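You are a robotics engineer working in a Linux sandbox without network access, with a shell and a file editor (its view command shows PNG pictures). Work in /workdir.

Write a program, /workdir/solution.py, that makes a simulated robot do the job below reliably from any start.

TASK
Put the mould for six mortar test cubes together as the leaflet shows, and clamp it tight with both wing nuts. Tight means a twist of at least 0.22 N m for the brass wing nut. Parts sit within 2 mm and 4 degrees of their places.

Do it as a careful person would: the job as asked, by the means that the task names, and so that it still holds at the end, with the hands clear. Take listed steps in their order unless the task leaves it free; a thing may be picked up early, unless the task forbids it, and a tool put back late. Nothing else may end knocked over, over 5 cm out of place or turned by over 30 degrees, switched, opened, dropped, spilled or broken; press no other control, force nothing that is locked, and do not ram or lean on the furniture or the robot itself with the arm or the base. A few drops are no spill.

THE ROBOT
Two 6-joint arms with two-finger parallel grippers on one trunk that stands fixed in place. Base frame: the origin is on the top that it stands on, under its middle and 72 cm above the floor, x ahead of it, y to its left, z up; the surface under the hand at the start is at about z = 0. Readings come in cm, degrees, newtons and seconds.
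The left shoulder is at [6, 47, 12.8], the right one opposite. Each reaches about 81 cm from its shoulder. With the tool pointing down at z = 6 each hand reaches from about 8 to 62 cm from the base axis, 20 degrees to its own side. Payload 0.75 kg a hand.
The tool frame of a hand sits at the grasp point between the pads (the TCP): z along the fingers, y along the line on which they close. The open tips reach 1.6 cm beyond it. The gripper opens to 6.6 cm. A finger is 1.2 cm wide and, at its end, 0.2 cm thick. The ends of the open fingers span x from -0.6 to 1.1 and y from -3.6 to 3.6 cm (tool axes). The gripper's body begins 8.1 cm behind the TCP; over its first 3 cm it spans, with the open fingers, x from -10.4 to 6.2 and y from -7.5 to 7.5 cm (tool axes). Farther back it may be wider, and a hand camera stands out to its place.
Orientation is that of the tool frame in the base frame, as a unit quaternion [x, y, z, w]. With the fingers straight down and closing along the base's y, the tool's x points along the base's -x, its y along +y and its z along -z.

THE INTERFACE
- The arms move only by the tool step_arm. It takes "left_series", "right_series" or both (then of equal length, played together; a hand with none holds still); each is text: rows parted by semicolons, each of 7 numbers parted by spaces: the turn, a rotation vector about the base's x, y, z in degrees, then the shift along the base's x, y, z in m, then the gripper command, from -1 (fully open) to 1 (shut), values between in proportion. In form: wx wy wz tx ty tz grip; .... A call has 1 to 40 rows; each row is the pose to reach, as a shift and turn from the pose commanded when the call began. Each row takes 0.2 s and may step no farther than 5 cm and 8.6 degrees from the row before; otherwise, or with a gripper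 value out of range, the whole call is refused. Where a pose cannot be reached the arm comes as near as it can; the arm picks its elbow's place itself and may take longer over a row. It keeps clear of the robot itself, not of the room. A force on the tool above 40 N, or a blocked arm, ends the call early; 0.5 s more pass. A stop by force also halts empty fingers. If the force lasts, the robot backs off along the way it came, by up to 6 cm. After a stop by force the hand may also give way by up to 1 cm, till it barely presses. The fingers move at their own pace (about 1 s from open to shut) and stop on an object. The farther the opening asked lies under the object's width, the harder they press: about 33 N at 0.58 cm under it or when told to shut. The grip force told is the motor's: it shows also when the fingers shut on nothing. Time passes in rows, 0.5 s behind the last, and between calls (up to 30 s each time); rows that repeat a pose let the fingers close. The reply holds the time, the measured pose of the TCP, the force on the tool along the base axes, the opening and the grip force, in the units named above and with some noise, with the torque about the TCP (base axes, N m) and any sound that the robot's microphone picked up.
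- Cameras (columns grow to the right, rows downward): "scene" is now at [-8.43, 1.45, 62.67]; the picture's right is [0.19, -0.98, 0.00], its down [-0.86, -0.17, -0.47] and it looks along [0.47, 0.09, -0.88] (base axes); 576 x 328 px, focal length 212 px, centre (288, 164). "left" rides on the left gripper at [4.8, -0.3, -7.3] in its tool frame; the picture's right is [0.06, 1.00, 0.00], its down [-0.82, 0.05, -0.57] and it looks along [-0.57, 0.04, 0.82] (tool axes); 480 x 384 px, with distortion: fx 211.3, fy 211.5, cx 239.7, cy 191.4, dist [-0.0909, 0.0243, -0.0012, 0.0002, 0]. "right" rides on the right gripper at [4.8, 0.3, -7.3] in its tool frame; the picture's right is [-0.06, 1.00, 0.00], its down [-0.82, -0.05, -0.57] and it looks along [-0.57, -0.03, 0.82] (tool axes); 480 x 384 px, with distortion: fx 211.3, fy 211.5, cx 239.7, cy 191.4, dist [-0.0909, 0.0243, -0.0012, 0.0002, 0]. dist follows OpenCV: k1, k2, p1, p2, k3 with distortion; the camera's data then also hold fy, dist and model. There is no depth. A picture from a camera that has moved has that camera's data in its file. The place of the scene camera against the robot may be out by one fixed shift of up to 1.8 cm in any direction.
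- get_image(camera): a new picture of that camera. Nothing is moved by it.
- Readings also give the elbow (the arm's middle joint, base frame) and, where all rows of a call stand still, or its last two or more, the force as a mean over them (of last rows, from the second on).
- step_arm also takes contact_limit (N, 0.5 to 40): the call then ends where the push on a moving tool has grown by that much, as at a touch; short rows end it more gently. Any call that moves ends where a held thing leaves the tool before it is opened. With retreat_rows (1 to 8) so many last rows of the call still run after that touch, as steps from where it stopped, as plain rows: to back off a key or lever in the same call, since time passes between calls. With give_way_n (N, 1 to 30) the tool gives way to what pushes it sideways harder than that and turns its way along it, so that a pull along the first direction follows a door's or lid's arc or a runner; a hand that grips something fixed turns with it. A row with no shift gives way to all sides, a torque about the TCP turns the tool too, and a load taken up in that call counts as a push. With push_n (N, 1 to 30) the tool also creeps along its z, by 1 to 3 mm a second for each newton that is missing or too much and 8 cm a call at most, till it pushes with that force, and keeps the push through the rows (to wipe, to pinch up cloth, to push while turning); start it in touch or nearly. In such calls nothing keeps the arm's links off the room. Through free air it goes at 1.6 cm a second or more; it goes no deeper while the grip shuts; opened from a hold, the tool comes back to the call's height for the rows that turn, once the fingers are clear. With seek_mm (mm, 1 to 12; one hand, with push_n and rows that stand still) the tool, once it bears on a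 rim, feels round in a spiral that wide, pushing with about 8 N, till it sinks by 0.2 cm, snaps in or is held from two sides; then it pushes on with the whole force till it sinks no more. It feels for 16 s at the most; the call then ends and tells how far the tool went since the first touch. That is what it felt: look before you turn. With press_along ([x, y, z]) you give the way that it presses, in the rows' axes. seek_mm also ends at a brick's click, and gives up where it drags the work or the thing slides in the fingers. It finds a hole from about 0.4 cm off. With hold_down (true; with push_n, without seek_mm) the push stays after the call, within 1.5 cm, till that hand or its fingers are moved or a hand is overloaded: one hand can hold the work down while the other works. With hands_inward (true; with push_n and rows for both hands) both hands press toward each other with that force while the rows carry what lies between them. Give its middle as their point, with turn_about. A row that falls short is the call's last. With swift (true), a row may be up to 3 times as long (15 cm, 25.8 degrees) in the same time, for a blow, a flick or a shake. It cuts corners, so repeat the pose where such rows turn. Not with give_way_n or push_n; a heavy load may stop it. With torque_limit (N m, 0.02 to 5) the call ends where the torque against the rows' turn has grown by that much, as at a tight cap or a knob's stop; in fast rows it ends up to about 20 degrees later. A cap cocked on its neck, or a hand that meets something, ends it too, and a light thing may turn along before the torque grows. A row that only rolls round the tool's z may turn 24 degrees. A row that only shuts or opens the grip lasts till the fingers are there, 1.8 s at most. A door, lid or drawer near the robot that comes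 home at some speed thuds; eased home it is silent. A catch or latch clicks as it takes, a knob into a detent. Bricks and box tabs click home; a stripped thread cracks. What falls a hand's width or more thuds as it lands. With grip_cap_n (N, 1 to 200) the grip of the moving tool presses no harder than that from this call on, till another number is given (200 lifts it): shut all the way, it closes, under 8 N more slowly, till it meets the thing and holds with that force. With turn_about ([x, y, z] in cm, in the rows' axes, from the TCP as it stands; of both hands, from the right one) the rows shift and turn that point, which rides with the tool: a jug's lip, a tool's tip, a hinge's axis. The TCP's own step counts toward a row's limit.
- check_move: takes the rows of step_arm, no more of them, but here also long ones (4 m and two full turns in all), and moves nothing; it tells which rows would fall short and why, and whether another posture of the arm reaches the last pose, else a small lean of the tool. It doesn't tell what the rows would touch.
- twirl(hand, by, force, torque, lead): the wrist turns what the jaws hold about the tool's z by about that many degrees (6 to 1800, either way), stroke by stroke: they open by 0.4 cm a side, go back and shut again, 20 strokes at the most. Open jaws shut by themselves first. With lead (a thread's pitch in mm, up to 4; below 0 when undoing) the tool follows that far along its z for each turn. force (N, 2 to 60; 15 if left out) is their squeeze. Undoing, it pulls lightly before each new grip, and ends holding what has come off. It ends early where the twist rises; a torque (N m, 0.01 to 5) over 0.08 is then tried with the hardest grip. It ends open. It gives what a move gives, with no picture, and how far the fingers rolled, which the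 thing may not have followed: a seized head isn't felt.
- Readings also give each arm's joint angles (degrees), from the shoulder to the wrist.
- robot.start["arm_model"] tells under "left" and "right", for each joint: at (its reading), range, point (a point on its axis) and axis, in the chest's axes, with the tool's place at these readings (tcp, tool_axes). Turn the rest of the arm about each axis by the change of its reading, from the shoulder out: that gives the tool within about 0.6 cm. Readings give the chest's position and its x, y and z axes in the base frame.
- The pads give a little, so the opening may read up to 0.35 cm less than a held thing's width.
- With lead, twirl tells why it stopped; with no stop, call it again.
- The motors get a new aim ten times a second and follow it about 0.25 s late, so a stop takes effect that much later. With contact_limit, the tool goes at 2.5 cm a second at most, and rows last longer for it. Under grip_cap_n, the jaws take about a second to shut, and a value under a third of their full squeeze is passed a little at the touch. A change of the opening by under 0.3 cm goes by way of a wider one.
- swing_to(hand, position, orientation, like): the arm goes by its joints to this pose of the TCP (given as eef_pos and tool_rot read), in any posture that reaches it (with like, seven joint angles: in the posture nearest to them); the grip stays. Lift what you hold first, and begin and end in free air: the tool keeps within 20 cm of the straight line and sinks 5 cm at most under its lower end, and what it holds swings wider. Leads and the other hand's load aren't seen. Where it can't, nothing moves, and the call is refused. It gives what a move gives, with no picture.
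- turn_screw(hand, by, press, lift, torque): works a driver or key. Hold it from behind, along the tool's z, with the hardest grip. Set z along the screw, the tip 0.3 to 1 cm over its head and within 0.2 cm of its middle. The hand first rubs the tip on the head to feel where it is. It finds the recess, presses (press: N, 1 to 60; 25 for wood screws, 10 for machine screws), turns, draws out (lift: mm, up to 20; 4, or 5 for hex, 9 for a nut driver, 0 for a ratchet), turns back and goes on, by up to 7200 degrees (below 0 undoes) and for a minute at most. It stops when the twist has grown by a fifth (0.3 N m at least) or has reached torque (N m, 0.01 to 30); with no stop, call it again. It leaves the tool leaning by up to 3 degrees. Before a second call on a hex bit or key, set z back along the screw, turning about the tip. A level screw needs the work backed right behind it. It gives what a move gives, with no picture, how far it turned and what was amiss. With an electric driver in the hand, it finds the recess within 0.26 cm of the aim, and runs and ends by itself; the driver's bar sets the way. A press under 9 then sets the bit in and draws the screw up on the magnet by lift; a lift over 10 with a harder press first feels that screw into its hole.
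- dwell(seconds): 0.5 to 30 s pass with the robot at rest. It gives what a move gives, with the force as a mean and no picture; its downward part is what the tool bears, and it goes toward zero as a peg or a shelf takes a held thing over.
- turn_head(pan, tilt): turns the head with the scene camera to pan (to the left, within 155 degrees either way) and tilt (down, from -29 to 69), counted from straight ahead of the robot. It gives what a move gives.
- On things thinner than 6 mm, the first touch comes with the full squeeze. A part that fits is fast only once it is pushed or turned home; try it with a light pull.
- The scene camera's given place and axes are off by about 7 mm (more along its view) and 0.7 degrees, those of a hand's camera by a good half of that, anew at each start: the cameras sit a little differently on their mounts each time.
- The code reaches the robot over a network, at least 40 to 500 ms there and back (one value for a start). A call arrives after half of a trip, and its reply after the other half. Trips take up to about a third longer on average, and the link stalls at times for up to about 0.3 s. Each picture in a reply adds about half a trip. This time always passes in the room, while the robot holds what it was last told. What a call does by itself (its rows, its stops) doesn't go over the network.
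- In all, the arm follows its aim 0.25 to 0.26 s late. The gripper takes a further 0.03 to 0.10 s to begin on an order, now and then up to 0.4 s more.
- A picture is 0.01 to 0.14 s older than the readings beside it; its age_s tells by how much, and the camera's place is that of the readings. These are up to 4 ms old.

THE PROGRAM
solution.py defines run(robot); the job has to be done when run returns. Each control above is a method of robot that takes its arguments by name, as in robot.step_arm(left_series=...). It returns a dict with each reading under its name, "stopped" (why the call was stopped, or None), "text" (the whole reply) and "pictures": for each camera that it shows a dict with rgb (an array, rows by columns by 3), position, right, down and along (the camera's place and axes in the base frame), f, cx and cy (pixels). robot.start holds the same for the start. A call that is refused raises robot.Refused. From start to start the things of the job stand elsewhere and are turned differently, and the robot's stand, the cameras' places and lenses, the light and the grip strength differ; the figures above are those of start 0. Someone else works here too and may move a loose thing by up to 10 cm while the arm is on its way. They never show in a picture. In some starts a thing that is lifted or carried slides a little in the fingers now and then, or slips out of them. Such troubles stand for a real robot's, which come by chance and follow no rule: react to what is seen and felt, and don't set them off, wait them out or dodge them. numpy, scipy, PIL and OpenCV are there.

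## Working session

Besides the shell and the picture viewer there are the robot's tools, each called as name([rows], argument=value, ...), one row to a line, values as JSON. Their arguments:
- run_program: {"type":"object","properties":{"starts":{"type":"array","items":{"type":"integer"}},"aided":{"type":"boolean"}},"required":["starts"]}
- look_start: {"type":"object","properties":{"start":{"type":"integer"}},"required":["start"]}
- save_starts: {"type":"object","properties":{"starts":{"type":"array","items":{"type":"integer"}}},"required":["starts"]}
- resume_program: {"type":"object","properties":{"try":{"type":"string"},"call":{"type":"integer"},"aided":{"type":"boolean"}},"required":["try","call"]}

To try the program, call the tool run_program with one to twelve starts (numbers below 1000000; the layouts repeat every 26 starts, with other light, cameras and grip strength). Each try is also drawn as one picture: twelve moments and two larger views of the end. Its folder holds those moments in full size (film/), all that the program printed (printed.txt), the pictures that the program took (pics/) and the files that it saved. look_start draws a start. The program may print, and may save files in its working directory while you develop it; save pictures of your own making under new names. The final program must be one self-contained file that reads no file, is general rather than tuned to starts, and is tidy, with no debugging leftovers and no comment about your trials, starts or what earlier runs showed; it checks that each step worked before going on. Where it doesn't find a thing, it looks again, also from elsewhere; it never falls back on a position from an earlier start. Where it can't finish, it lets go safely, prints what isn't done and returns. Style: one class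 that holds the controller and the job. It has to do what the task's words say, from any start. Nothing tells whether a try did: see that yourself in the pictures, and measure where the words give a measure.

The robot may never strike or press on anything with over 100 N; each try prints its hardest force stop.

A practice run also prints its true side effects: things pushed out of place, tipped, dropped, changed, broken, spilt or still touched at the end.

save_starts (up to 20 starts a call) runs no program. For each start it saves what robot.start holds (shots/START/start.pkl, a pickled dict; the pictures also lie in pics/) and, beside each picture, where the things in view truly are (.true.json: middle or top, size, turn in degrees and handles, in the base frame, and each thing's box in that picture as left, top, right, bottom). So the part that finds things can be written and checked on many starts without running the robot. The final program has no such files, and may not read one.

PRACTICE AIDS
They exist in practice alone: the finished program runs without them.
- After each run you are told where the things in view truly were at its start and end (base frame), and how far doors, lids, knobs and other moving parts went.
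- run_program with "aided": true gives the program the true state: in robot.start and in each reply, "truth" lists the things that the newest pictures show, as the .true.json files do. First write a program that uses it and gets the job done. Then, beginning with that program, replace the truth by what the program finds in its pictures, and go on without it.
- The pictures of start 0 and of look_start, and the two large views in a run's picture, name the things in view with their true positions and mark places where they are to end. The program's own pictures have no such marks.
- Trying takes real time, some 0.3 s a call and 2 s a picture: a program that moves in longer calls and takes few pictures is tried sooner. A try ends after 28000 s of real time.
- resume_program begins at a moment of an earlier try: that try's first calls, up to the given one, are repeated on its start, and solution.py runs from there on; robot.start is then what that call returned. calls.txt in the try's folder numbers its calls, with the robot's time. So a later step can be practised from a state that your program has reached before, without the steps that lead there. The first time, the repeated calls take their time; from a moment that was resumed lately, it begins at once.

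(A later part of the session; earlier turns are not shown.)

```bash
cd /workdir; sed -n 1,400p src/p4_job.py
```

```text
    # ------------------------------------------------------------------------ finding things

    def overviews(self):
        """Pictures from the head, with both hands lifted out of its way; each further one from elsewhere."""
        pan, tilt = self.robot.start['head pan, tilt']
        for swing, x, y in ((0, 25, 22), (-25, 14, 30), (20, 36, 32)):
            for arm in self.arms.values():
                self.travel(arm, hand_at((x, y * arm.side, 34), -20 * DEG * arm.side))
            self.read(self.robot.turn_head(pan=pan + swing, tilt=tilt))
            yield self.snap()

    def survey(self):
        """Find every part on the table."""
        for picture in self.overviews():
            for kind, count in STOCK.items():
                poses = [pose for score, pose in self.search([picture], kind) if score > 0.5]
                for pose in poses[:count - len(self.all_of(kind))]:
                    pose = level(*pose[:3, 3], wrap(2 * heading(pose)) / 2)
                    thing = self.new_thing(kind, None, pose, ON_TABLE * (2, 2, 1, 1, 1, 5 if kind == 'nut' else 1))
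                    for x, y in RACK_PLACES if kind == 'rack' else ():
                        self.new_thing('partition', thing, level(x, y, RACK_FLOOR), IN_RACK)
            if self.things:
                self.fit(picture)
            missing = [kind for kind, count in STOCK.items() if len(self.all_of(kind)) < count]
            if not missing:
                self.plate, = self.all_of('plate')
                return
        raise RuntimeError('not found: ' + ', '.join(missing))

    def find_plate(self):
        """Look for the mould's base anew."""
        last = self.pose(self.plate)
        for picture in self.overviews():
            self.plate.lost = True
            poses = [level(*pose[:3, 3], heading(last) + wrap(2 * (heading(pose) - heading(last))) / 2)
                     for _, pose in self.search([picture], 'plate', near=last[:3, 3])[:3]]
            self.choose([picture], self.plate, None, poses + [last], ON_TABLE)
            if self.met(self.plate):
                self.doubt(self.plate.span, ON_TABLE / 4)
                return
        raise RuntimeError('the base cannot be found')

    def calibrate(self, arm):
        """Learn the arm's joint offsets and its camera's mount from several views of the plate."""
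        views, good = ((-3, 9, 17, -40, 5), (-4, 5, 14, 10, 0), (0, 4, 13, -90, 5), (2, 14, 13, -100, 28)), 0
        for number, (x, y, z, yaw, lean) in enumerate(3 * views):
            if number in (2, 6) and good < number / 2:
                self.find_plate()
            place = self.pose(self.plate)[:3, 3] + (x, y * arm.side, z)
            self.travel(arm, self.within_reach(arm, hand_at(place, yaw * arm.side * DEG, lean * DEG)))
            self.look(arm, self.plate, with_fingers=good < 3)
            good += self.met(self.plate)
            if good == len(views):
                return
        raise RuntimeError(f'the {arm.name} camera does not see the base')

    def nearest_arm(self, point):
        return min(self.arms.values(), key=lambda arm: np.linalg.norm(point - arm.shoulder))

    def look_round(self, thing, centre):
        """Three pictures of a place, from different sides."""
        arm, pictures = self.nearest_arm(centre), []
        ahead = np.arctan2(*(centre - arm.shoulder)[1::-1])
        for swing, lean in ((50, 15), (0, -15), (-50, 15)):
            pose = hand_at(centre, ahead + swing * DEG, lean * DEG) @ level(2.4, 0, -12.4)
            self.travel(arm, self.within_reach(arm, self.raised(arm, pose)))
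            self.set_fingers(arm, WIDE_OPEN)
            pictures.append(self.keep(self.look(arm), thing))
        return pictures

    @staticmethod
    def look_alikes(thing, pose, foot):
        """Poses with the same outline; of two that cannot be told apart, the one that stood on the given foot."""
        how, middle = HANDLING[thing.kind], thing.shape.middle
        axis, count = how.rolls
        for rolled in [pose @ about(middle, axis * 2 * np.pi * k / count) for k in range(count)]:
            twins = [rolled, rolled @ about(middle, np.pi * X)][:1 + how.flips]
            yield min(twins, key=lambda twin: np.linalg.norm(twin[:2, 3] - foot[:2]) - 10 * twin[2, 2])

    def floor_under(self, point):
        """The height of the table, the base or the rack, whichever is under a point."""
        tops = zip(self.all_of('plate') + self.all_of('rack'), (PLATE_TOP, RACK_TOP))
        return max((top for thing, top in tops
                    if (np.abs(apply(inverse(self.pose(thing)), point)) < thing.shape.half)[:2].all()), default=0)

    def lay_flat(self, pictures, thing):
        """Believe that a thing lies flat on what is under it, if it seems to do so very nearly."""
        pose, corners = self.pose(thing), thing.shape.corners
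        centre, up = apply(pose, thing.shape.middle), max(np.r_[pose[:3, :3].T, -pose[:3, :3].T], key=Z.dot)
        flat = about(centre, np.cross(up, Z)) @ pose
        flat = level(z=self.floor_under(centre) - apply(flat, corners)[:, 2].min()) @ flat
        if np.abs(apply(flat, corners) - apply(pose, corners)).max() < min(0.45, thing.shape.half.max() / 6):
            needed = self.seen.support[thing.number] - 0.1
            self.choose(pictures, thing, None, [flat], ON_TABLE / 3, level(*centre), needed)

    def find(self, thing, likely):
        """Look for a part that has been moved or has fallen; it may lie in any way. Tells the arm that saw it."""
        kind, last, middle = thing.kind, self.pose(thing), thing.shape.middle
        visited, under = [], apply(last, middle) * (1, 1, 0) + 2 * Z
        for picture in self.overviews():
            self.fit(picture)
            leads = [(score, apply(pose, middle)) for score, pose in self.search([picture], kind, tumbled=True)[:6]]
            leads = sorted(leads + [(0.55, under)], key=lambda lead: np.linalg.norm(lead[1] - under) / 50 - lead[0])
            self.note('leads', [np.r_[score, centre] for score, centre in leads])
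            fresh = (centre for _, centre in leads if all(np.linalg.norm(centre - place) > 5 for place in visited))
            for centre in islice(fresh, 3):
                visited.append(centre)
                pictures = self.look_round(thing, centre)
                found = self.search(pictures, kind, near=centre, tumbled=True)[:4]
                self.note('found', [np.r_[score, apply(pose, middle)] for score, pose in found])
                poses = [pose for score, rough in found if score > 0.6 * found[0][0]
                         for pose in self.look_alikes(thing, rough, last[:3, 3])]
                levers = np.sqrt((thing.shape.half ** 2).sum() - thing.shape.half ** 2)
                self.choose(pictures, thing, None, poses + likely, np.r_[0.3, 0.3, 0.3, 0.25 / levers])
                self.note('chosen', self.met(thing), self.seen.support[thing.number], self.pose(thing)[:3].ravel())
                if self.met(thing):
                    self.lay_flat(pictures, thing)
                    self.note('flat?', self.seen.support[thing.number], self.pose(thing)[:3].ravel())
                    return self.nearest_arm(centre)
                thing.lost = True
        raise RuntimeError(f'the {kind} cannot be found')

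    def find_lost(self, seats):
        """Find the parts that went astray, and those near them that they may have knocked out of place."""
        for thing in [thing for thing in self.things if thing.lost]:
            self.find_plate()
            rested = [] if thing.rested is None else [thing.rested]
            self.look(self.find(thing, rested + [self.pose(self.plate) @ seat for seat in seats]))
            for other in [other for other in self.things if other.waits and other is not thing
                          and self.seen.shown[other.number] > 40 and self.seen.support[other.number] < 0.5]:
                other.lost = True
                self.find(other, [self.pose(other)])

    def expect(self, pictures, thing, poses, spread):
        """See that a thing has the first of some poses on the plate, or else one of the others."""
        for choice in (poses[:1], poses):
            self.choose(pictures, thing, self.plate, choice, spread)
            if self.met(thing):
                return
        self.lose(thing)

    def faces_away(self, wall, picture):
        """Turns the belief about an outer wall round, and says so, if its grooves show on the other side."""
        merits, rests = [], (wall.rest @ level(yaw=np.pi), wall.rest)
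        for wall.rest in rests:
            marks = self.marks(picture)
            y = apply(inverse(self.pose(wall)), marks.point)[:, 1]
            near = (marks.owner == wall.number) & (np.abs(y[:, None] - GROOVES).min(1) < 0.36)
            trust = nearest_edges(*edge_peaks(picture, marks, 3), np.zeros(len(y)), 0.6)[1]
            merits.append((trust[near] - 0.6).sum())
        self.note('grooves', merits)
        if merits[0] > merits[1] + 3:
            wall.rest = rests[0]
        return wall.rest is rests[0]

    # ------------------------------------------------------------------------ planning

    def grips_off_the_ground(self, thing, pose, grips):
        """The grips, with fingertips that are near what the thing rests on set just over it."""
        floor = max(self.floor_under(apply(pose, thing.shape.middle)), apply(pose, thing.shape.corners)[:, 2].min())
        for grip in grips:
            tool = pose @ grip.pose
            if thing.kind == 'nut' and abs(tool[2, 1]) < 0.4:
                tool = about(apply(tool, grip.pad), np.cross(tool[:3, 1], unit(tool[:3, 1] * (1, 1, 0)))) @ tool
            fingers = hand_bodies(tool, grip.opening)[:2]
            lift = floor + 0.06 - min(apply(place, body.corners)[:, 2].min() for body, place in fingers)
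            tool = level(z=lift * (-0.4 * (grip.cost > 0) < lift < 0.55)) @ tool
            yield new_grip(inverse(pose) @ tool, grip.width, grip.pad, grip.cost)

    def holds(self, thing, poses, grips, margin, seating=False):
        """The ways in which an arm can reach a thing at one of the poses, each with a cost for how awkward it is."""
        how, holds = HANDLING[thing.kind], []
        rise, steepest = (how.enter + 1.5, how.steepest) if seating else (2.5, STEEPEST)
        for grip, pose in product(grips, poses):
            tool = level(z=rise) @ pose @ grip.pose
            for arm in self.arms.values() if tilt_of(tool) < steepest else ():
                if self.can_reach(arm, tool):
                    backwards = abs(wrap(heading(tool @ DOWN) + arm.side * 60 * DEG)) > 110 * DEG
                    cost = (grip.cost + tilt_of(tool) + 2 * max(0, tilt_of(tool) - 35)
                            + 5 * max(-3, self.excess(arm, tool)) + (50 + 30 * seating) * backwards)
                    holds.append(Record(thing=thing, arm=arm, grip=grip, pose=pose, seating=seating, margin=margin,
                                        cost=cost, free=None))
        return holds

    def is_free(self, hold):
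        """Whether the open hand has room in a hold, and the joints allow it."""
        if hold.free is None:
            pose = level(z=(HANDLING[hold.thing.kind].enter - 1.2) * hold.seating) @ hold.pose
            tool = pose @ hold.grip.pose
            hand = hand_bodies(tool, hold.grip.opening)
            others = self.standing(but=hold.thing) + [(hold.thing.shape, pose), (TRUNK, SAME)]
            hold.free = (cloud_of(hand)[:, 2].min() > 0.02 and cloud_of(hand[2:])[:, 2].min() > 0.8
                         and room(hand, others) > hold.margin and within_limits(hold.arm, tool)
                         and self.clear_of_base(hold.arm, tool, hold.grip.opening, 0.4 + 2 * hold.margin))
        return hold.free

    def free_routes(self, routes):
        """Those lists of holds in which each is free, the easiest first."""
        routes = sorted(routes, key=lambda route: sum(hold.cost for hold in route))
        return (route for route in routes if all(self.is_free(hold) for hold in route))

    def by_one_hand(self, starts, ends):
        routes = [[start, end] for start in starts for end in ends if start.grip is end.grip and start.arm is end.arm]
        return next(self.free_routes(routes), None)

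    def free_spots(self, thing, rotation):
        """Poses on bare table in which a thing rests turned so, the more central ones first."""
        picture = self.look(None)
        camera = inverse(self.locate_camera(picture)[0])
        bare = (np.abs(chroma(picture.image) - picture.table).max(-1) < 0.12) | (picture.image.max(-1) < 90)
        bare, half = bare.astype(np.float32), np.abs(rotation) @ thing.shape.half
        rest = frame(rotation, half * Z - rotation @ thing.shape.middle)
        area = np.stack(np.meshgrid(*(np.linspace(-size, size, 11) for size in half[:2] + 2.5), 0.5), -1).reshape(-1, 3)
        others = [(body, inverse(pose)) for body, pose in self.standing(but=thing)]
        places = sorted(product(range(12, 46, 2), range(-44, 45, 2)), key=lambda at: abs(at[1]) + 0.3 * abs(at[0] - 18))
        for (x, y), yaw in product(places, range(0, 360, 45)):
            points = apply(level(x, y, 0, yaw * DEG), area)
            if (sample(bare, project(picture.lens, apply(camera, points))[None]).mean() > 0.9
                    and np.hypot(*points[:, :2].T).min() > 7
                    and all(np.hypot(*(points - arm.shoulder)[:, :2].T).min() > 14 for arm in self.arms.values())
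                    and not any((np.abs(apply(local, points) - body.middle) < body.half + 0.5).all(1).any()
                                for body, local in others)):
                yield level(x, y, 0, yaw * DEG) @ rest

    def by_table(self, thing, starts, seat_holds):
        """A route to a spot where the thing stands upright and can be taken on to a seat with a usual grip."""
        how, routes = HANDLING[thing.kind], []
        rests = [spin(tilt * DEG * X) for tilt in how.tilts]
        rests = [level(z=-apply(rest, thing.shape.corners)[:, 2].min()) @ rest for rest in rests]
        starts = [start for start in starts
                  if min(tilt_of(rest @ start.grip.pose) for rest in rests) < STEEPEST and self.is_free(start)]
        for spot in islice(self.free_spots(thing, np.eye(3)), 300) if starts and thing.kind != 'partition' else ():
            onward = self.by_one_hand(self.holds(thing, [spot], how.usual, 0.2), seat_holds)
            for rest in rests if onward else ():
                route = self.by_one_hand(starts, self.holds(thing, [spot @ rest], [start.grip for start in starts], 0.2))
                if route:
                    route[1].spot, route[1].cost = spot, route[1].cost + 200 * (1 - rest[2, 2])
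                    routes.append(route + onward)
            if len(routes) >= 24:
                break
        return next((route[:2] for route in self.free_routes(routes)), None)

    def meeting(self, giving, taking, margin):
        """A pose of the thing in the air at which both holds can be had at once, with the hands in a V."""
        first, second = giving.grip, taking.grip
        for openings in ((first.width, second.opening), (first.opening, second.width)):
            if room(hand_bodies(first.pose, openings[0]), hand_bodies(second.pose, openings[1])) < margin:
                return None
        up = -unit(first.pose[:3, 2] + second.pose[:3, 2])
        left = unit(second.pose[:3, 2] - first.pose[:3, 2]) * giving.arm.side
        centred = frame(np.array([np.cross(left, up), left, up])) @ level(*-giving.thing.shape.middle)
        for pitch, yaw in product((-15, 0, -30), (0, 20, -20)):
            pose = level(27, 0, 24, yaw * DEG) @ spin(pitch * DEG * Y) @ centred
            tools = [(hold.arm, pose @ hold.grip.pose @ level(z=-back)) for hold in (giving, taking) for back in (0, 16)]
            if all(self.can_reach(*each) and within_limits(*each) for each in tools):
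                return pose
        return None

    def by_two_hands(self, starts, ends):
        """A route on which one hand passes the thing to the other."""
        easiest = {}
        for end, in self.free_routes([end] for end in ends):
            easiest.setdefault((end.arm.name, id(end.grip)), end)
        routes = [[start, end] for start in starts for end in easiest.values()
                  if start.arm is not end.arm and -0.45 < start.grip.pose[:3, 2] @ end.grip.pose[:3, 2] < 0.35]
        return next((route for route in islice(self.free_routes(routes), 4000)
                     if self.meeting(*route, 0.4) is not None), None)

    def aside(self, thing, starts):
        """A route to a free spot, where the thing lies on the side that is nearest to its present underside."""
        rotations = CUBE_TURNS[np.abs(CUBE_TURNS[:, 2]) @ thing.shape.half < 3]
        rotation = rotations[np.argmax(rotations[:, 2] @ self.pose(thing)[2, :3])]
        starts = [start for start in starts if self.is_free(start)]
        for spot in islice(self.free_spots(thing, rotation), 1000) if starts else ():
            route = self.by_one_hand(starts, self.holds(thing, [spot], [start.grip for start in starts], 0.2))
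            if route and np.linalg.norm((spot - self.pose(thing))[:2, 3]) > 10:
                route[1].spot = spot
                return route
        return None

    def route(self, thing, seats):
        """Two holds: how to take a thing, and how to have it at a seat or else at a better place on the table."""
        how, pose = HANDLING[thing.kind], self.pose(thing)
        goals = [self.pose(self.plate) @ seat for seat in seats]
        seat_holds, every = self.holds(thing, goals, how.usual, 0.2, seating=True), how.usual + how.other
        for grips, margin in ((how.usual, 0.2), (every, 0.2), (every, -0.05)):
            moved = list(self.grips_off_the_ground(thing, pose, grips))
            starts, ends = self.holds(thing, [pose], moved, margin), self.holds(thing, goals, moved, 0.2, seating=True)
            starts = [start for start in starts if start.grip.width > 0.9 or margin < 0]
            route = self.by_one_hand(starts, ends) or self.by_table(thing, starts, seat_holds)
            if route or grips is every and (route := self.by_two_hands(starts, ends)):
                return route
        return self.aside(thing, starts)

    # ------------------------------------------------------------------------ handling things

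    def grasp(self, hold, back):
        """Close in on a thing under the hand camera's eye, last from the offset back, and shut the fingers on it."""
        arm, thing, grip = hold.arm, hold.thing, hold.grip

        def goal(part):
            return level(*part * back) @ self.pose(thing) @ grip.pose

        self.set_fingers(arm, grip.opening)
        self.move(arm, goal(1), pace=1.5)
        self.look(arm, thing)
        if not self.met(thing):
            return False
        self.settle(arm, goal(1), 0.2, 0.4)
        self.move(arm, goal(0.05), pace=0.8)
        self.look(arm)
        self.settle(arm, goal(0), 0.1, 0.12)
        if max(self.miss(arm, goal(0))) > 0.5:
            return False
        held = inverse(self.pose(arm)) @ self.pose(thing)
        self.set_fingers(arm, 0)
        self.note('grip', thing.kind, arm.opening, gap(held, inverse(grip.pose)) / np.repeat([1, DEG], 3))
        if thing.kind == 'partition' and abs(arm.opening + 0.1 - (10.5 - grip.width)) < 0.25:
            self.set_fingers(arm, WIDE_OPEN)
            thing.rest = thing.rest @ about(thing.shape.middle, np.pi / 2 * Y)
            self.doubt(thing.span, IN_HAND * 2)
            raise InterruptedError('the partition has its other side across the fingers')
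        if abs(arm.opening - grip.width + 0.15) > 0.4:
            self.set_fingers(arm, grip.opening)
            return False
        squared = about(grip.pad, np.cross((held @ grip.pose)[:3, 1], Y)) @ held
        self.put(thing, arm, level(y=-(squared @ grip.pose)[1, 3]) @ squared, IN_HAND, pivot=level(*grip.pad))
        arm.load, arm.hold = thing, hold
        self.look(arm)
        return True

    def take(self, hold):
        """Pick a thing up and lift it a little."""
        arm, thing, tool = hold.arm, hold.thing, hold.pose @ hold.grip.pose
        up = unit(Z - tool[:3, 1] * tool[2, 1])
        tips = cloud_of(hand_bodies(tool, hold.grip.opening)[:2])[:, 2].min()
        clear = apply(hold.pose, thing.shape.corners)[:, 2].max() + 0.8 - tips
        self.travel(arm, self.within_reach(arm, level(*(clear + 3) * up) @ tool))
        self.set_fingers(arm, WIDE_OPEN)
        if thing.parent is None:
            self.doubt(thing.span, np.array([0.3, 0.3, 0, 0, 0, 0.3 / thing.shape.half.max()]), thing.pivot[:3, :3].T)
        picture = self.look(arm, thing)
        if not self.met(thing):
            self.lose(thing)
        if thing.kind == 'outer wall' and self.faces_away(thing, picture):
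            raise InterruptedError('the wall faces the other way')
        thing.rested = self.pose(thing)
        if not self.grasp(hold, clear * up):
            self.lose(thing)
        self.move(arm, level(z=2.2) @ self.pose(arm), pace=0.8)
        self.doubt(arm.wobble, WOBBLE)
        self.check_load(arm)

    def check_load(self, arm):
        """Look how the load sits in the fingers, in which it may have slid or swung; tells whether it was seen."""
        thing, pad = arm.load, arm.hold.grip.pad
        held, down = inverse(self.pose(arm)) @ self.pose(thing), self.pose(arm)[2, :3] * (-1, 0, -1)
        self.doubt(thing.span, IN_HAND)
        picture = self.look(arm, thing)
        support = self.seen.support[thing.number]
        if support < 0.76:
            poses = [level(*slide * down) @ held for slide in (0, 0.4, 0.8, 1.2, 1.6, -0.6)]
            poses += [about(pad, swing * DEG * Y) @ held for swing in range(-75, 76, 15) if not self.met(thing)]
            self.choose([picture], thing, arm, poses, SLID, level(*pad), np.clip(0.75, support + 0.07, support + 0.2))
            self.note('slid?', support, self.seen.support[thing.number], gap(inverse(self.pose(arm)) @ self.pose(thing), held) / np.repeat([1, DEG], 3))
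        return self.met(thing)

    def check_grip(self, arm):
        """Put the load aside if it does not show in the fingers, or has swung round in them."""
        if not self.check_load(arm) or angle_between(self.as_held(arm).grip.pose, arm.hold.grip.pose) > 15 * DEG:
            self.put_aside(arm)

    def tool_for(self, arm, pose):
        """Where the tool must be for its load to have this pose."""
        return pose @ inverse(self.pose(arm.load)) @ self.pose(arm)

    def let_go(self, arm, parent, pose, spread):
        thing, arm.load = arm.load, None
        self.set_fingers(arm, arm.hold.grip.opening)
        self.put(thing, parent, pose, spread)
        self.doubt(arm.wobble, WOBBLE)
        self.move(arm, self.within_reach(arm, level(z=3.5) @ self.pose(arm)), pace=1.0)

    def set_down(self, hold):
        """Put the load on the table; where it has swung round in the fingers, the table turns it back."""
        arm, planned = hold.arm, hold.pose @ hold.grip.pose

        def goal():
            """The tool's pose at the end, and how far the load would then hang under the table."""
            tool = self.tool_for(arm, hold.pose)
            if angle_between(tool, planned) > 10 * DEG:
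                tool = frame(planned[:3, :3], apply(tool, hold.grip.pad)) @ level(*-hold.grip.pad)
            corners = apply(tool @ inverse(self.pose(arm)) @ self.pose(arm.load), arm.load.shape.corners)
            return tool, max(0, -corners[:, 2].min())

        tool, hanging = goal()
        self.travel(arm, self.within_reach(arm, level(z=3 + hanging) @ tool))
        self.check_load(arm)
        tool, hanging = goal()
        self.settle(arm, level(z=0.8 + hanging) @ tool, 0.3, 0.2)
```

```bash
cd /workdir; sed -n 400,761p src/p4_job.py
```

```text
        self.settle(arm, level(z=0.8 + hanging) @ tool, 0.3, 0.2)
        self.move(arm, level(z=-0.15) @ tool, pace=0.3, pressing=True)
        self.let_go(arm, None, level(*(self.pose(arm) - tool)[:2, 3]) @ hold.spot, ON_TABLE / 4)
        self.look(arm)

    def as_held(self, arm):
        """The arm's hold on its load as it is now."""
        grip = arm.hold.grip
        grip = new_grip(inverse(self.pose(arm.load)) @ self.pose(arm), grip.width, grip.pad)
        return Record(thing=arm.load, arm=arm, grip=grip, cost=0, free=True)

    def put_aside(self, arm):
        """Set the load down at a free spot, or else where it was taken, and break off the present attempt."""
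        thing, planned = arm.load, Record(arm=arm, grip=arm.hold.grip, cost=100, free=True)
        route = self.aside(thing, [self.as_held(arm), planned])
        self.set_down(route[1] if route else Record(arm=arm, grip=planned.grip, pose=thing.rested, spot=thing.rested))
        raise InterruptedError(f'the {thing.kind} was put down again')

    def hand_over(self, giver, taking):
        """Hold the load up for the other hand, and let that take it."""
        thing, taker = giver.load, taking.arm
        meeting = self.meeting(self.as_held(giver), taking, 0.1)
        if meeting is None:
            self.put_aside(giver)
        self.park(taker)
        self.set_fingers(taker, WIDE_OPEN)
        self.travel(giver, self.tool_for(giver, meeting))
        self.check_load(giver)
        tool = self.pose(thing) @ taking.grip.pose
        self.move(taker, frame(tool[:3, :3], self.pose(taker)[:3, 3] + 12 * Z), tool @ level(z=-16), tool @ level(z=-7))
        self.doubt(taker.wobble, 3 * WOBBLE)
        self.look(taker, thing)
        taken = self.met(thing) and self.grasp(taking, -3.5 * tool[:3, 2])
        leaving = giver if taken else taker
        leaving.load = None
        self.set_fingers(leaving, giver.hold.grip.opening if taken else taking.grip.opening)
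        self.move(leaving, self.pose(leaving) @ level(z=-4), pace=0.8)
        self.move(leaving, self.pose(leaving) @ level(z=-12))
        self.park(leaving)
        if not taken:
            self.put_aside(giver)
        self.check_load(taker)

    def make_room(self, thing):
        """For a thing that no hand can take: use or clear away the part nearest to it, or else look at it anew."""
        cloud = cKDTree(cloud_of([(thing.shape, self.pose(thing))]))
        near = [(cloud.query(cloud_of([(other.shape, self.pose(other))]))[0].min(), other)
                for other in self.things if other.waits and other is not thing]
        distance, other = min(near, key=lambda each: each[0], default=(np.inf, None))
        self.note('make room', distance, other and other.kind)
        if distance < 5 and other.kind == thing.kind:
            other.rank = thing.rank - 1
            raise InterruptedError(f'another {thing.kind} is in the way')
        if distance < 5:
            how, pose = HANDLING[other.kind], self.pose(other)
            grips = self.grips_off_the_ground(other, pose, how.usual + how.other)
            if route := self.aside(other, self.holds(other, [pose], grips, 0.1)):
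                self.take(route[0])
                self.set_down(route[1])
                raise InterruptedError(f'the {other.kind} was in the way')
        self.lose(thing)

    def fetch(self, thing, seats):
        """Get a thing into a hand that can bring it to one of the seats; tells the hold that it will have there."""
        for _ in range(4):
            start, end = self.route(thing, seats) or self.make_room(thing)
            self.note('plan', thing.kind, start.arm.name, tilt_of(start.pose @ start.grip.pose), start.grip.width, start.grip.cost,
                      end.arm.name, tilt_of(end.pose @ end.grip.pose), end.grip.width, end.grip.cost, end.seating, end.pose[:3, 3])
            self.take(start)
            if end.arm is not start.arm:
                self.hand_over(start.arm, end)
            if end.seating:
                return end
            self.set_down(end)
        raise RuntimeError(f'the {thing.kind} cannot be taken so that it reaches its place')

    # ------------------------------------------------------------------------ seating things

    def over(self, arm, seat, height):
        """Where the tool must be for its load to be at a height over a seat on the plate."""
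        return self.tool_for(arm, self.pose(self.plate) @ level(z=height) @ seat)

    def offset(self, thing, seat):
        """Shift and turn of a thing from its seat, in the seat's axes."""
        return gap(inverse(self.pose(self.plate) @ seat) @ self.pose(thing), SAME)

    def height_over(self, thing, seat):
        """How far the highest corner of a thing's foot is above its seat."""
        foot = box(thing.shape.low, thing.shape.high * (1, 1, 0))
        return apply(inverse(self.pose(self.plate) @ seat) @ self.pose(thing), foot)[:, 2].max()

    def watch(self, hold, seat):
        """Post the free arm at its own end of the mould, with its camera on a seat."""
        arm = self.other(hold.arm)
        yaw = -arm.side * 78 * DEG
        place = np.array([seat[0, 3], seat[1, 3] + 6 * arm.side * ('wall' in hold.thing.kind), 13])
        working = [part for rise in (0, 5) for part in hand_bodies(level(z=rise) @ seat @ hold.grip.pose, WIDE_OPEN)]
        for distance in (20, 26, 32):
            pose = hand_at(place - distance * turn(yaw * Z) @ X, yaw, 25 * DEG)
            if room(hand_bodies(pose, WIDE_OPEN), working) > 1.4:
                break
        self.travel(arm, self.pose(self.plate) @ pose)
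        self.set_fingers(arm, WIDE_OPEN)
        self.look(arm)

    def bring(self, hold, seat):
        """Carry the load over its seat and have the other hand's camera look on."""
        arm = hold.arm
        for _ in range(3):
            self.travel(arm, self.within_reach(arm, self.over(arm, seat, HANDLING[arm.load.kind].over)))
            self.check_grip(arm)
            self.watch(hold, seat)
            if self.met(self.plate):
                return
            self.find_plate()
        raise RuntimeError('the base is not where it seems to be')

    def approach(self, arm, seat, height):
        """Bring the load down to a height over its seat in short steps, so that no joint turns round at the end."""
        self.move(arm, self.over(arm, seat, height + 1.3), pace=1.5)
        self.check_grip(arm)
        self.look(self.other(arm))
        for rest in (0.7, 0.35, 0.1, 0, 0):
            self.move(arm, self.over(arm, seat, height + rest), pace=0.3)
            if rest < 0.2 and self.miss(arm, self.over(arm, seat, height))[0] < 0.1:
                break
        self.note('offset', self.offset(arm.load, seat) / np.repeat([1, DEG], 3))

    def lower(self, arm, seat, height):
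        """Press the load down towards a height over its seat, and look where it has got to."""
        self.move(arm, self.over(arm, seat, height), pace=0.25, pressing=True)
        self.doubt(self.plate.span, ON_TABLE / 60)
        self.check_load(arm)
        self.note('lowered', height, self.offset(arm.load, seat) / np.repeat([1, DEG], 3))

    def trial_seats(self, arm, seat):
        """The seat, then places round it; a blocked hand slides away from its shoulder, so all lie a little short."""
        inward = unit((apply(inverse(self.pose(self.plate)), arm.shoulder) - seat[:3, 3]) * (1, 1, 0))
        for along, across in ((6, 0), (6, 0), (16, 0), (6, 10), (6, -10), (-5, 0), (18, 10), (18, -10), (0, 0), (25, 0)):
            yield level(*(along * inward + across * np.cross(Z, inward)) / 100) @ seat

    def enter(self, arm, seat):
        """Get the load started in its seat."""
        thing, how = arm.load, HANDLING[arm.load.kind]
        for trial in 2 * list(self.trial_seats(arm, seat)):
            self.approach(arm, trial, how.enter + 0.3)
            self.lower(arm, trial, how.enter - 0.9)
            if self.height_over(thing, seat) < how.enter - 0.3:
                return
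            self.note('BLOCKED')
        self.put_aside(arm)

    def push_home(self, arm, seat):
        """Take the load as deep into its seat as the fingers may go, and let go of it."""
        how, others = HANDLING[arm.load.kind], self.standing()
        free = (height for height in np.arange(how.release, how.enter - 1.0, 0.1)
                if room(hand_bodies(self.over(arm, seat, height), arm.hold.grip.opening), others) > 0.2)
        self.lower(arm, seat, next(free, how.enter - 1.0))
        self.let_go(arm, self.plate, seat, SEATED)

    def see_home(self, hold, seat):
        """Look whether a thing is down in its seat; where it sticks, push it on with the fingertips."""
        arm, thing, how = hold.arm, hold.thing, HANDLING[hold.thing.kind]
        for _ in range(4):
            self.expect([self.snap(self.other(arm)), self.snap(arm)], thing,
                        [level(z=height) @ seat for height in np.arange(0, how.enter, 0.35)], SEATED * (1, 1, 5, 1, 1, 1))
            self.note('seated?', thing.kind, self.offset(thing, seat) / np.repeat([1, DEG], 3))
            if self.offset(thing, seat)[2] < 0.1 + how.enter / 30:
                return
            down = self.pose(self.plate) @ level(z=thing.shape.high[2] - how.height + 0.5) @ seat @ hold.grip.pose
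            self.settle(arm, level(z=how.enter) @ down, 0.2, 0.5)
            self.set_fingers(arm, how.tamp)
            self.move(arm, level(z=-0.5) @ down, pace=0.4, pressing=True)
            self.move(arm, level(z=3) @ down, pace=1.0)
            self.set_fingers(arm, hold.grip.opening)
        raise RuntimeError(f'the {thing.kind} does not go down into its seat')

    # ------------------------------------------------------------------------ the wing nuts

    def unhand_nut(self, hold, seat, held, height):
        """Open the fingers round a nut that is at about this height on its stud, and look how it stands."""
        arm = hold.arm
        yaw = heading(inverse(self.pose(self.plate)) @ self.pose(arm) @ held)
        arm.load = None
        self.set_fingers(arm, HANDLING['nut'].usual[0].opening)
        picture = self.snap(arm)
        self.expect([picture], hold.thing, [level(*seat[:2, 3], NUT_FOOT + height, yaw + slip * DEG)
                                            for slip in range(0, 180, 15)], ON_STUD)
        self.note('nut', self.offset(hold.thing, seat) / np.repeat([1, DEG], 3))
        return picture

    def askew(self, yoke, seat, picture):
        """Whether the picture that was fitted last shows a yoke turned on its stud."""
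        if self.seen.support[yoke.number] < 0.72:
            self.choose([picture], yoke, self.plate, [seat @ level(yaw=yaw * DEG) for yaw in (0, 3, -3, 6, -6, 9, -9)],
                        SEATED * (1, 1, 1, 1, 1, 4))
        self.note('yoke', self.seen.support[yoke.number], wrap(2 * self.offset(yoke, seat)[5]) / 2 / DEG)
        return abs(wrap(2 * heading(inverse(self.pose(self.plate)) @ self.pose(yoke))) / 2) > 2.2 * DEG

    def square_up(self, yoke, seat):
        """Shut the fingers across a yoke where it ought to lie, which turns it back, and break off the attempt."""
        places = [self.pose(self.plate) @ seat @ level(x, 0, 0.55) for x in (5, -5)]
        for hold, in islice(self.free_routes([hold] for hold in self.holds(yoke, places, HANDLING['yoke'].usual, 0)), 1):
            arm, tool = hold.arm, inverse(self.pose(self.plate)) @ hold.pose @ hold.grip.pose
            self.travel(arm, self.pose(self.plate) @ level(z=3) @ tool)
            self.set_fingers(arm, 5)
            self.look(arm)
            for opening in (0, 5):
                self.settle(arm, self.pose(self.plate) @ tool, 0.08, 0.15)
                self.set_fingers(arm, opening)
            self.put(yoke, self.plate, seat, SEATED)
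        raise InterruptedError('the yoke lay askew')

    def grip_nut(self, arm, nut, grip):
        """Turn the open hand back to the start of a stroke and shut it on the nut; tells the nut's pose in it."""
        start = self.rolled(arm) + heading(self.pose(arm) @ DOWN) - heading(self.pose(nut) @ grip @ DOWN)
        self.roll(arm, STROKE_END - np.pi + wrap(2 * (start - STROKE_END)) / 2 - self.rolled(arm), 20 * DEG)
        self.look(arm)
        goals = [self.pose(nut) @ half @ grip for half in both_ways(0, 0, 0)]
        self.settle(arm, max(goals, key=lambda goal: goal[:3, 0] @ self.pose(arm)[:3, 0]), 0.15, 0.3)
        held = inverse(self.pose(arm)) @ self.pose(nut)
        self.set_fingers(arm, 0)
        return held

    def tighten(self, hold, seat):
        """Hold the hub, so that the fingers' edges bear on the wings, and turn till the twist is enough."""
        arm, twists = hold.arm, [0.0, 0.0]
        held = self.grip_nut(arm, hold.thing, level(yaw=np.pi / 2) @ HANDLING['nut'].usual[0].pose @ level(x=-PAD[0]))
        while len(twists) < 28 and min(twists[-2:]) < TIGHT_NM:
            if self.roll(arm, (4 if twists[-1] < TIGHT_NM else 0.5) * DEG, 4 * DEG):
                break
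            twists.append(-np.dot(self.reply[arm.name + '_wrist_torque'], self.pose(arm)[:3, 2]))
        self.note('twists', twists, arm.opening)
        self.take_aim(arm)
        self.unhand_nut(hold, seat, level(yaw=-38 * DEG) @ held, 0)
        return min(twists[-2:]) >= TIGHT_NM

    def screw_down(self, hold, seat):
        """Run a nut down its stud by the tips of its wings, half a turn at a time, and tighten it on a square yoke."""
        arm, nut, yoke_seat = hold.arm, hold.thing, level(*seat[:2, 3], YOKE_FOOT)
        yoke = min(self.all_of('yoke'), key=lambda yoke: np.linalg.norm(self.offset(yoke, yoke_seat)[:3]))
        self.unhand_nut(hold, seat, inverse(self.pose(arm)) @ self.pose(nut), self.offset(nut, seat)[2])
        for _ in range(24):
            held, height = self.grip_nut(arm, nut, HANDLING['nut'].usual[0].pose), self.offset(nut, seat)[2]
            stopped = self.roll(arm, STROKE_END - self.rolled(arm), 8 * DEG, torque_limit=0.15)
            picture = self.unhand_nut(hold, seat, held, height - 0.05)
            slipped = abs(np.sin(heading(inverse(self.pose(arm) @ held) @ self.pose(nut)))) > 0.35
            snug = (stopped or slipped) and self.offset(nut, seat)[2] < 0.17
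            self.note('stroke', bool(stopped), bool(slipped))
            if self.askew(yoke, yoke_seat, picture):
                if snug:
                    self.set_fingers(arm, 0)
                    self.roll(arm, -60 * DEG, 8 * DEG)
                    self.unhand_nut(hold, seat, held, height)
                self.square_up(yoke, yoke_seat)
            if snug and self.tighten(hold, seat):
                self.move(arm, self.within_reach(arm, level(z=4) @ self.pose(arm)), pace=1.0)
                return
        raise RuntimeError('the wing nut does not get tight')

    # ------------------------------------------------------------------------ the steps

    def return_to(self, thing, seats):
        """If a thing is already started in one of the seats, put an open hand over it and tell its hold there."""
        how = HANDLING[thing.kind]
        for seat in seats:
            offset = self.offset(thing, seat)
            turned = np.linalg.norm(offset[3:5] if thing.kind == 'nut' else offset[3:])
            slack = 2 if thing.kind == 'nut' and offset[2] < 0.6 else 1
            if np.hypot(*offset[:2]) < 0.4 * slack and offset[2] < how.enter and turned < 6 * DEG * slack:
                holds = self.holds(thing, [self.pose(self.plate) @ seat], how.usual, -0.05, seating=True)
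                for hold, in self.free_routes([hold] for hold in holds):
                    self.travel(hold.arm, level(z=how.enter + 1.5) @ hold.pose @ hold.grip.pose)
                    self.set_fingers(hold.arm, hold.grip.opening)
                    self.watch(hold, seat)
                    return hold
        return None

    def mount(self, thing, seats):
        """Put a thing into one of the seats, and tell which."""
        hold = self.return_to(thing, seats) or self.fetch(thing, seats)
        seat = min(seats, key=lambda each: np.abs(self.pose(self.plate) @ each - hold.pose).sum())
        if hold.arm.load:
            self.bring(hold, seat)
            self.enter(hold.arm, seat)
        if thing.kind == 'nut':
            self.screw_down(hold, seat)
        else:
            if hold.arm.load:
                self.push_home(hold.arm, seat)
            self.see_home(hold, seat)
        thing.waits = False
        return seat

    def fill(self, kind, seats):
        """Put a part of a kind into each seat; an attempt begins anew where a part goes astray."""
        for _ in range(len(seats) + 14):
            with suppress(InterruptedError):
                self.find_lost(seats)
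                thing = min((thing for thing in self.all_of(kind) if thing.waits), key=lambda thing: thing.rank)
                used = self.mount(thing, seats)
                seats = [seat for seat in seats if np.abs(seat - used)[:3, 3].max() > 1]
            if not seats:
                return
        raise RuntimeError(f'no {kind} gets into its place, after many attempts')

    def prepare(self):
        for arm in self.arms.values():
            self.take_aim(arm)
        self.survey()
        self.calibrate(self.right)
        self.park(self.right)
        self.calibrate(self.left)
        self.checkpoint('ready')

    def fit_walls(self):
        self.fill('middle wall', both_ways(0, 0, PLATE_TOP))
        self.fill('outer wall', [level(-WALL_X, 0, PLATE_TOP), level(WALL_X, 0, PLATE_TOP, np.pi)])
        self.checkpoint('walls')

    def fit_partitions(self):
        """The rack's near row fills the mould's far row, and the other way round, so that each is within reach."""
        for thing in self.all_of('partition'):
            thing.rank = self.pose(thing)[:2, 3] @ (4, 1)
        for x in (WALL_X / 2, -WALL_X / 2):
            self.fill('partition', [seat for y in GROOVES for seat in both_ways(x, y, PLATE_TOP)])
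        self.checkpoint('partitions')

    def fit_yokes(self):
        self.fill('yoke', both_ways(0, -STUD_Y, YOKE_FOOT) + both_ways(0, STUD_Y, YOKE_FOOT))
        self.checkpoint('yokes')

    def fit_nuts(self):
        self.fill('nut', both_ways(0, -STUD_Y, NUT_FOOT) + both_ways(0, STUD_Y, NUT_FOOT))

    def withdraw(self):
        """Put down whatever is still held, open the hands and take them clear of the mould."""
        for arm in self.arms.values():
            with suppress(Exception):
                if arm.load:
                    self.put_aside(arm)
            with suppress(Exception):
                if not arm.load:
                    self.set_fingers(arm, WIDE_OPEN)
                    self.park(arm)

    def run(self):
        steps = [('finding the parts', self.prepare), ('the walls', self.fit_walls),
                 ('the partitions', self.fit_partitions), ('the yokes', self.fit_yokes), ('the wing nuts', self.fit_nuts)]
        try:
            while steps:
                steps[0][1]()
                steps.pop(0)
            print('The mould is put together and both wing nuts are tight.')
        except Exception as trouble:
            self.note('EXC', __import__('traceback').format_exc())
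            print(f'Stopped, as {trouble}. Not done: {", ".join(name for name, _ in steps)}.')
        self.withdraw()


def run(robot):
    MouldJob(robot).run()
```

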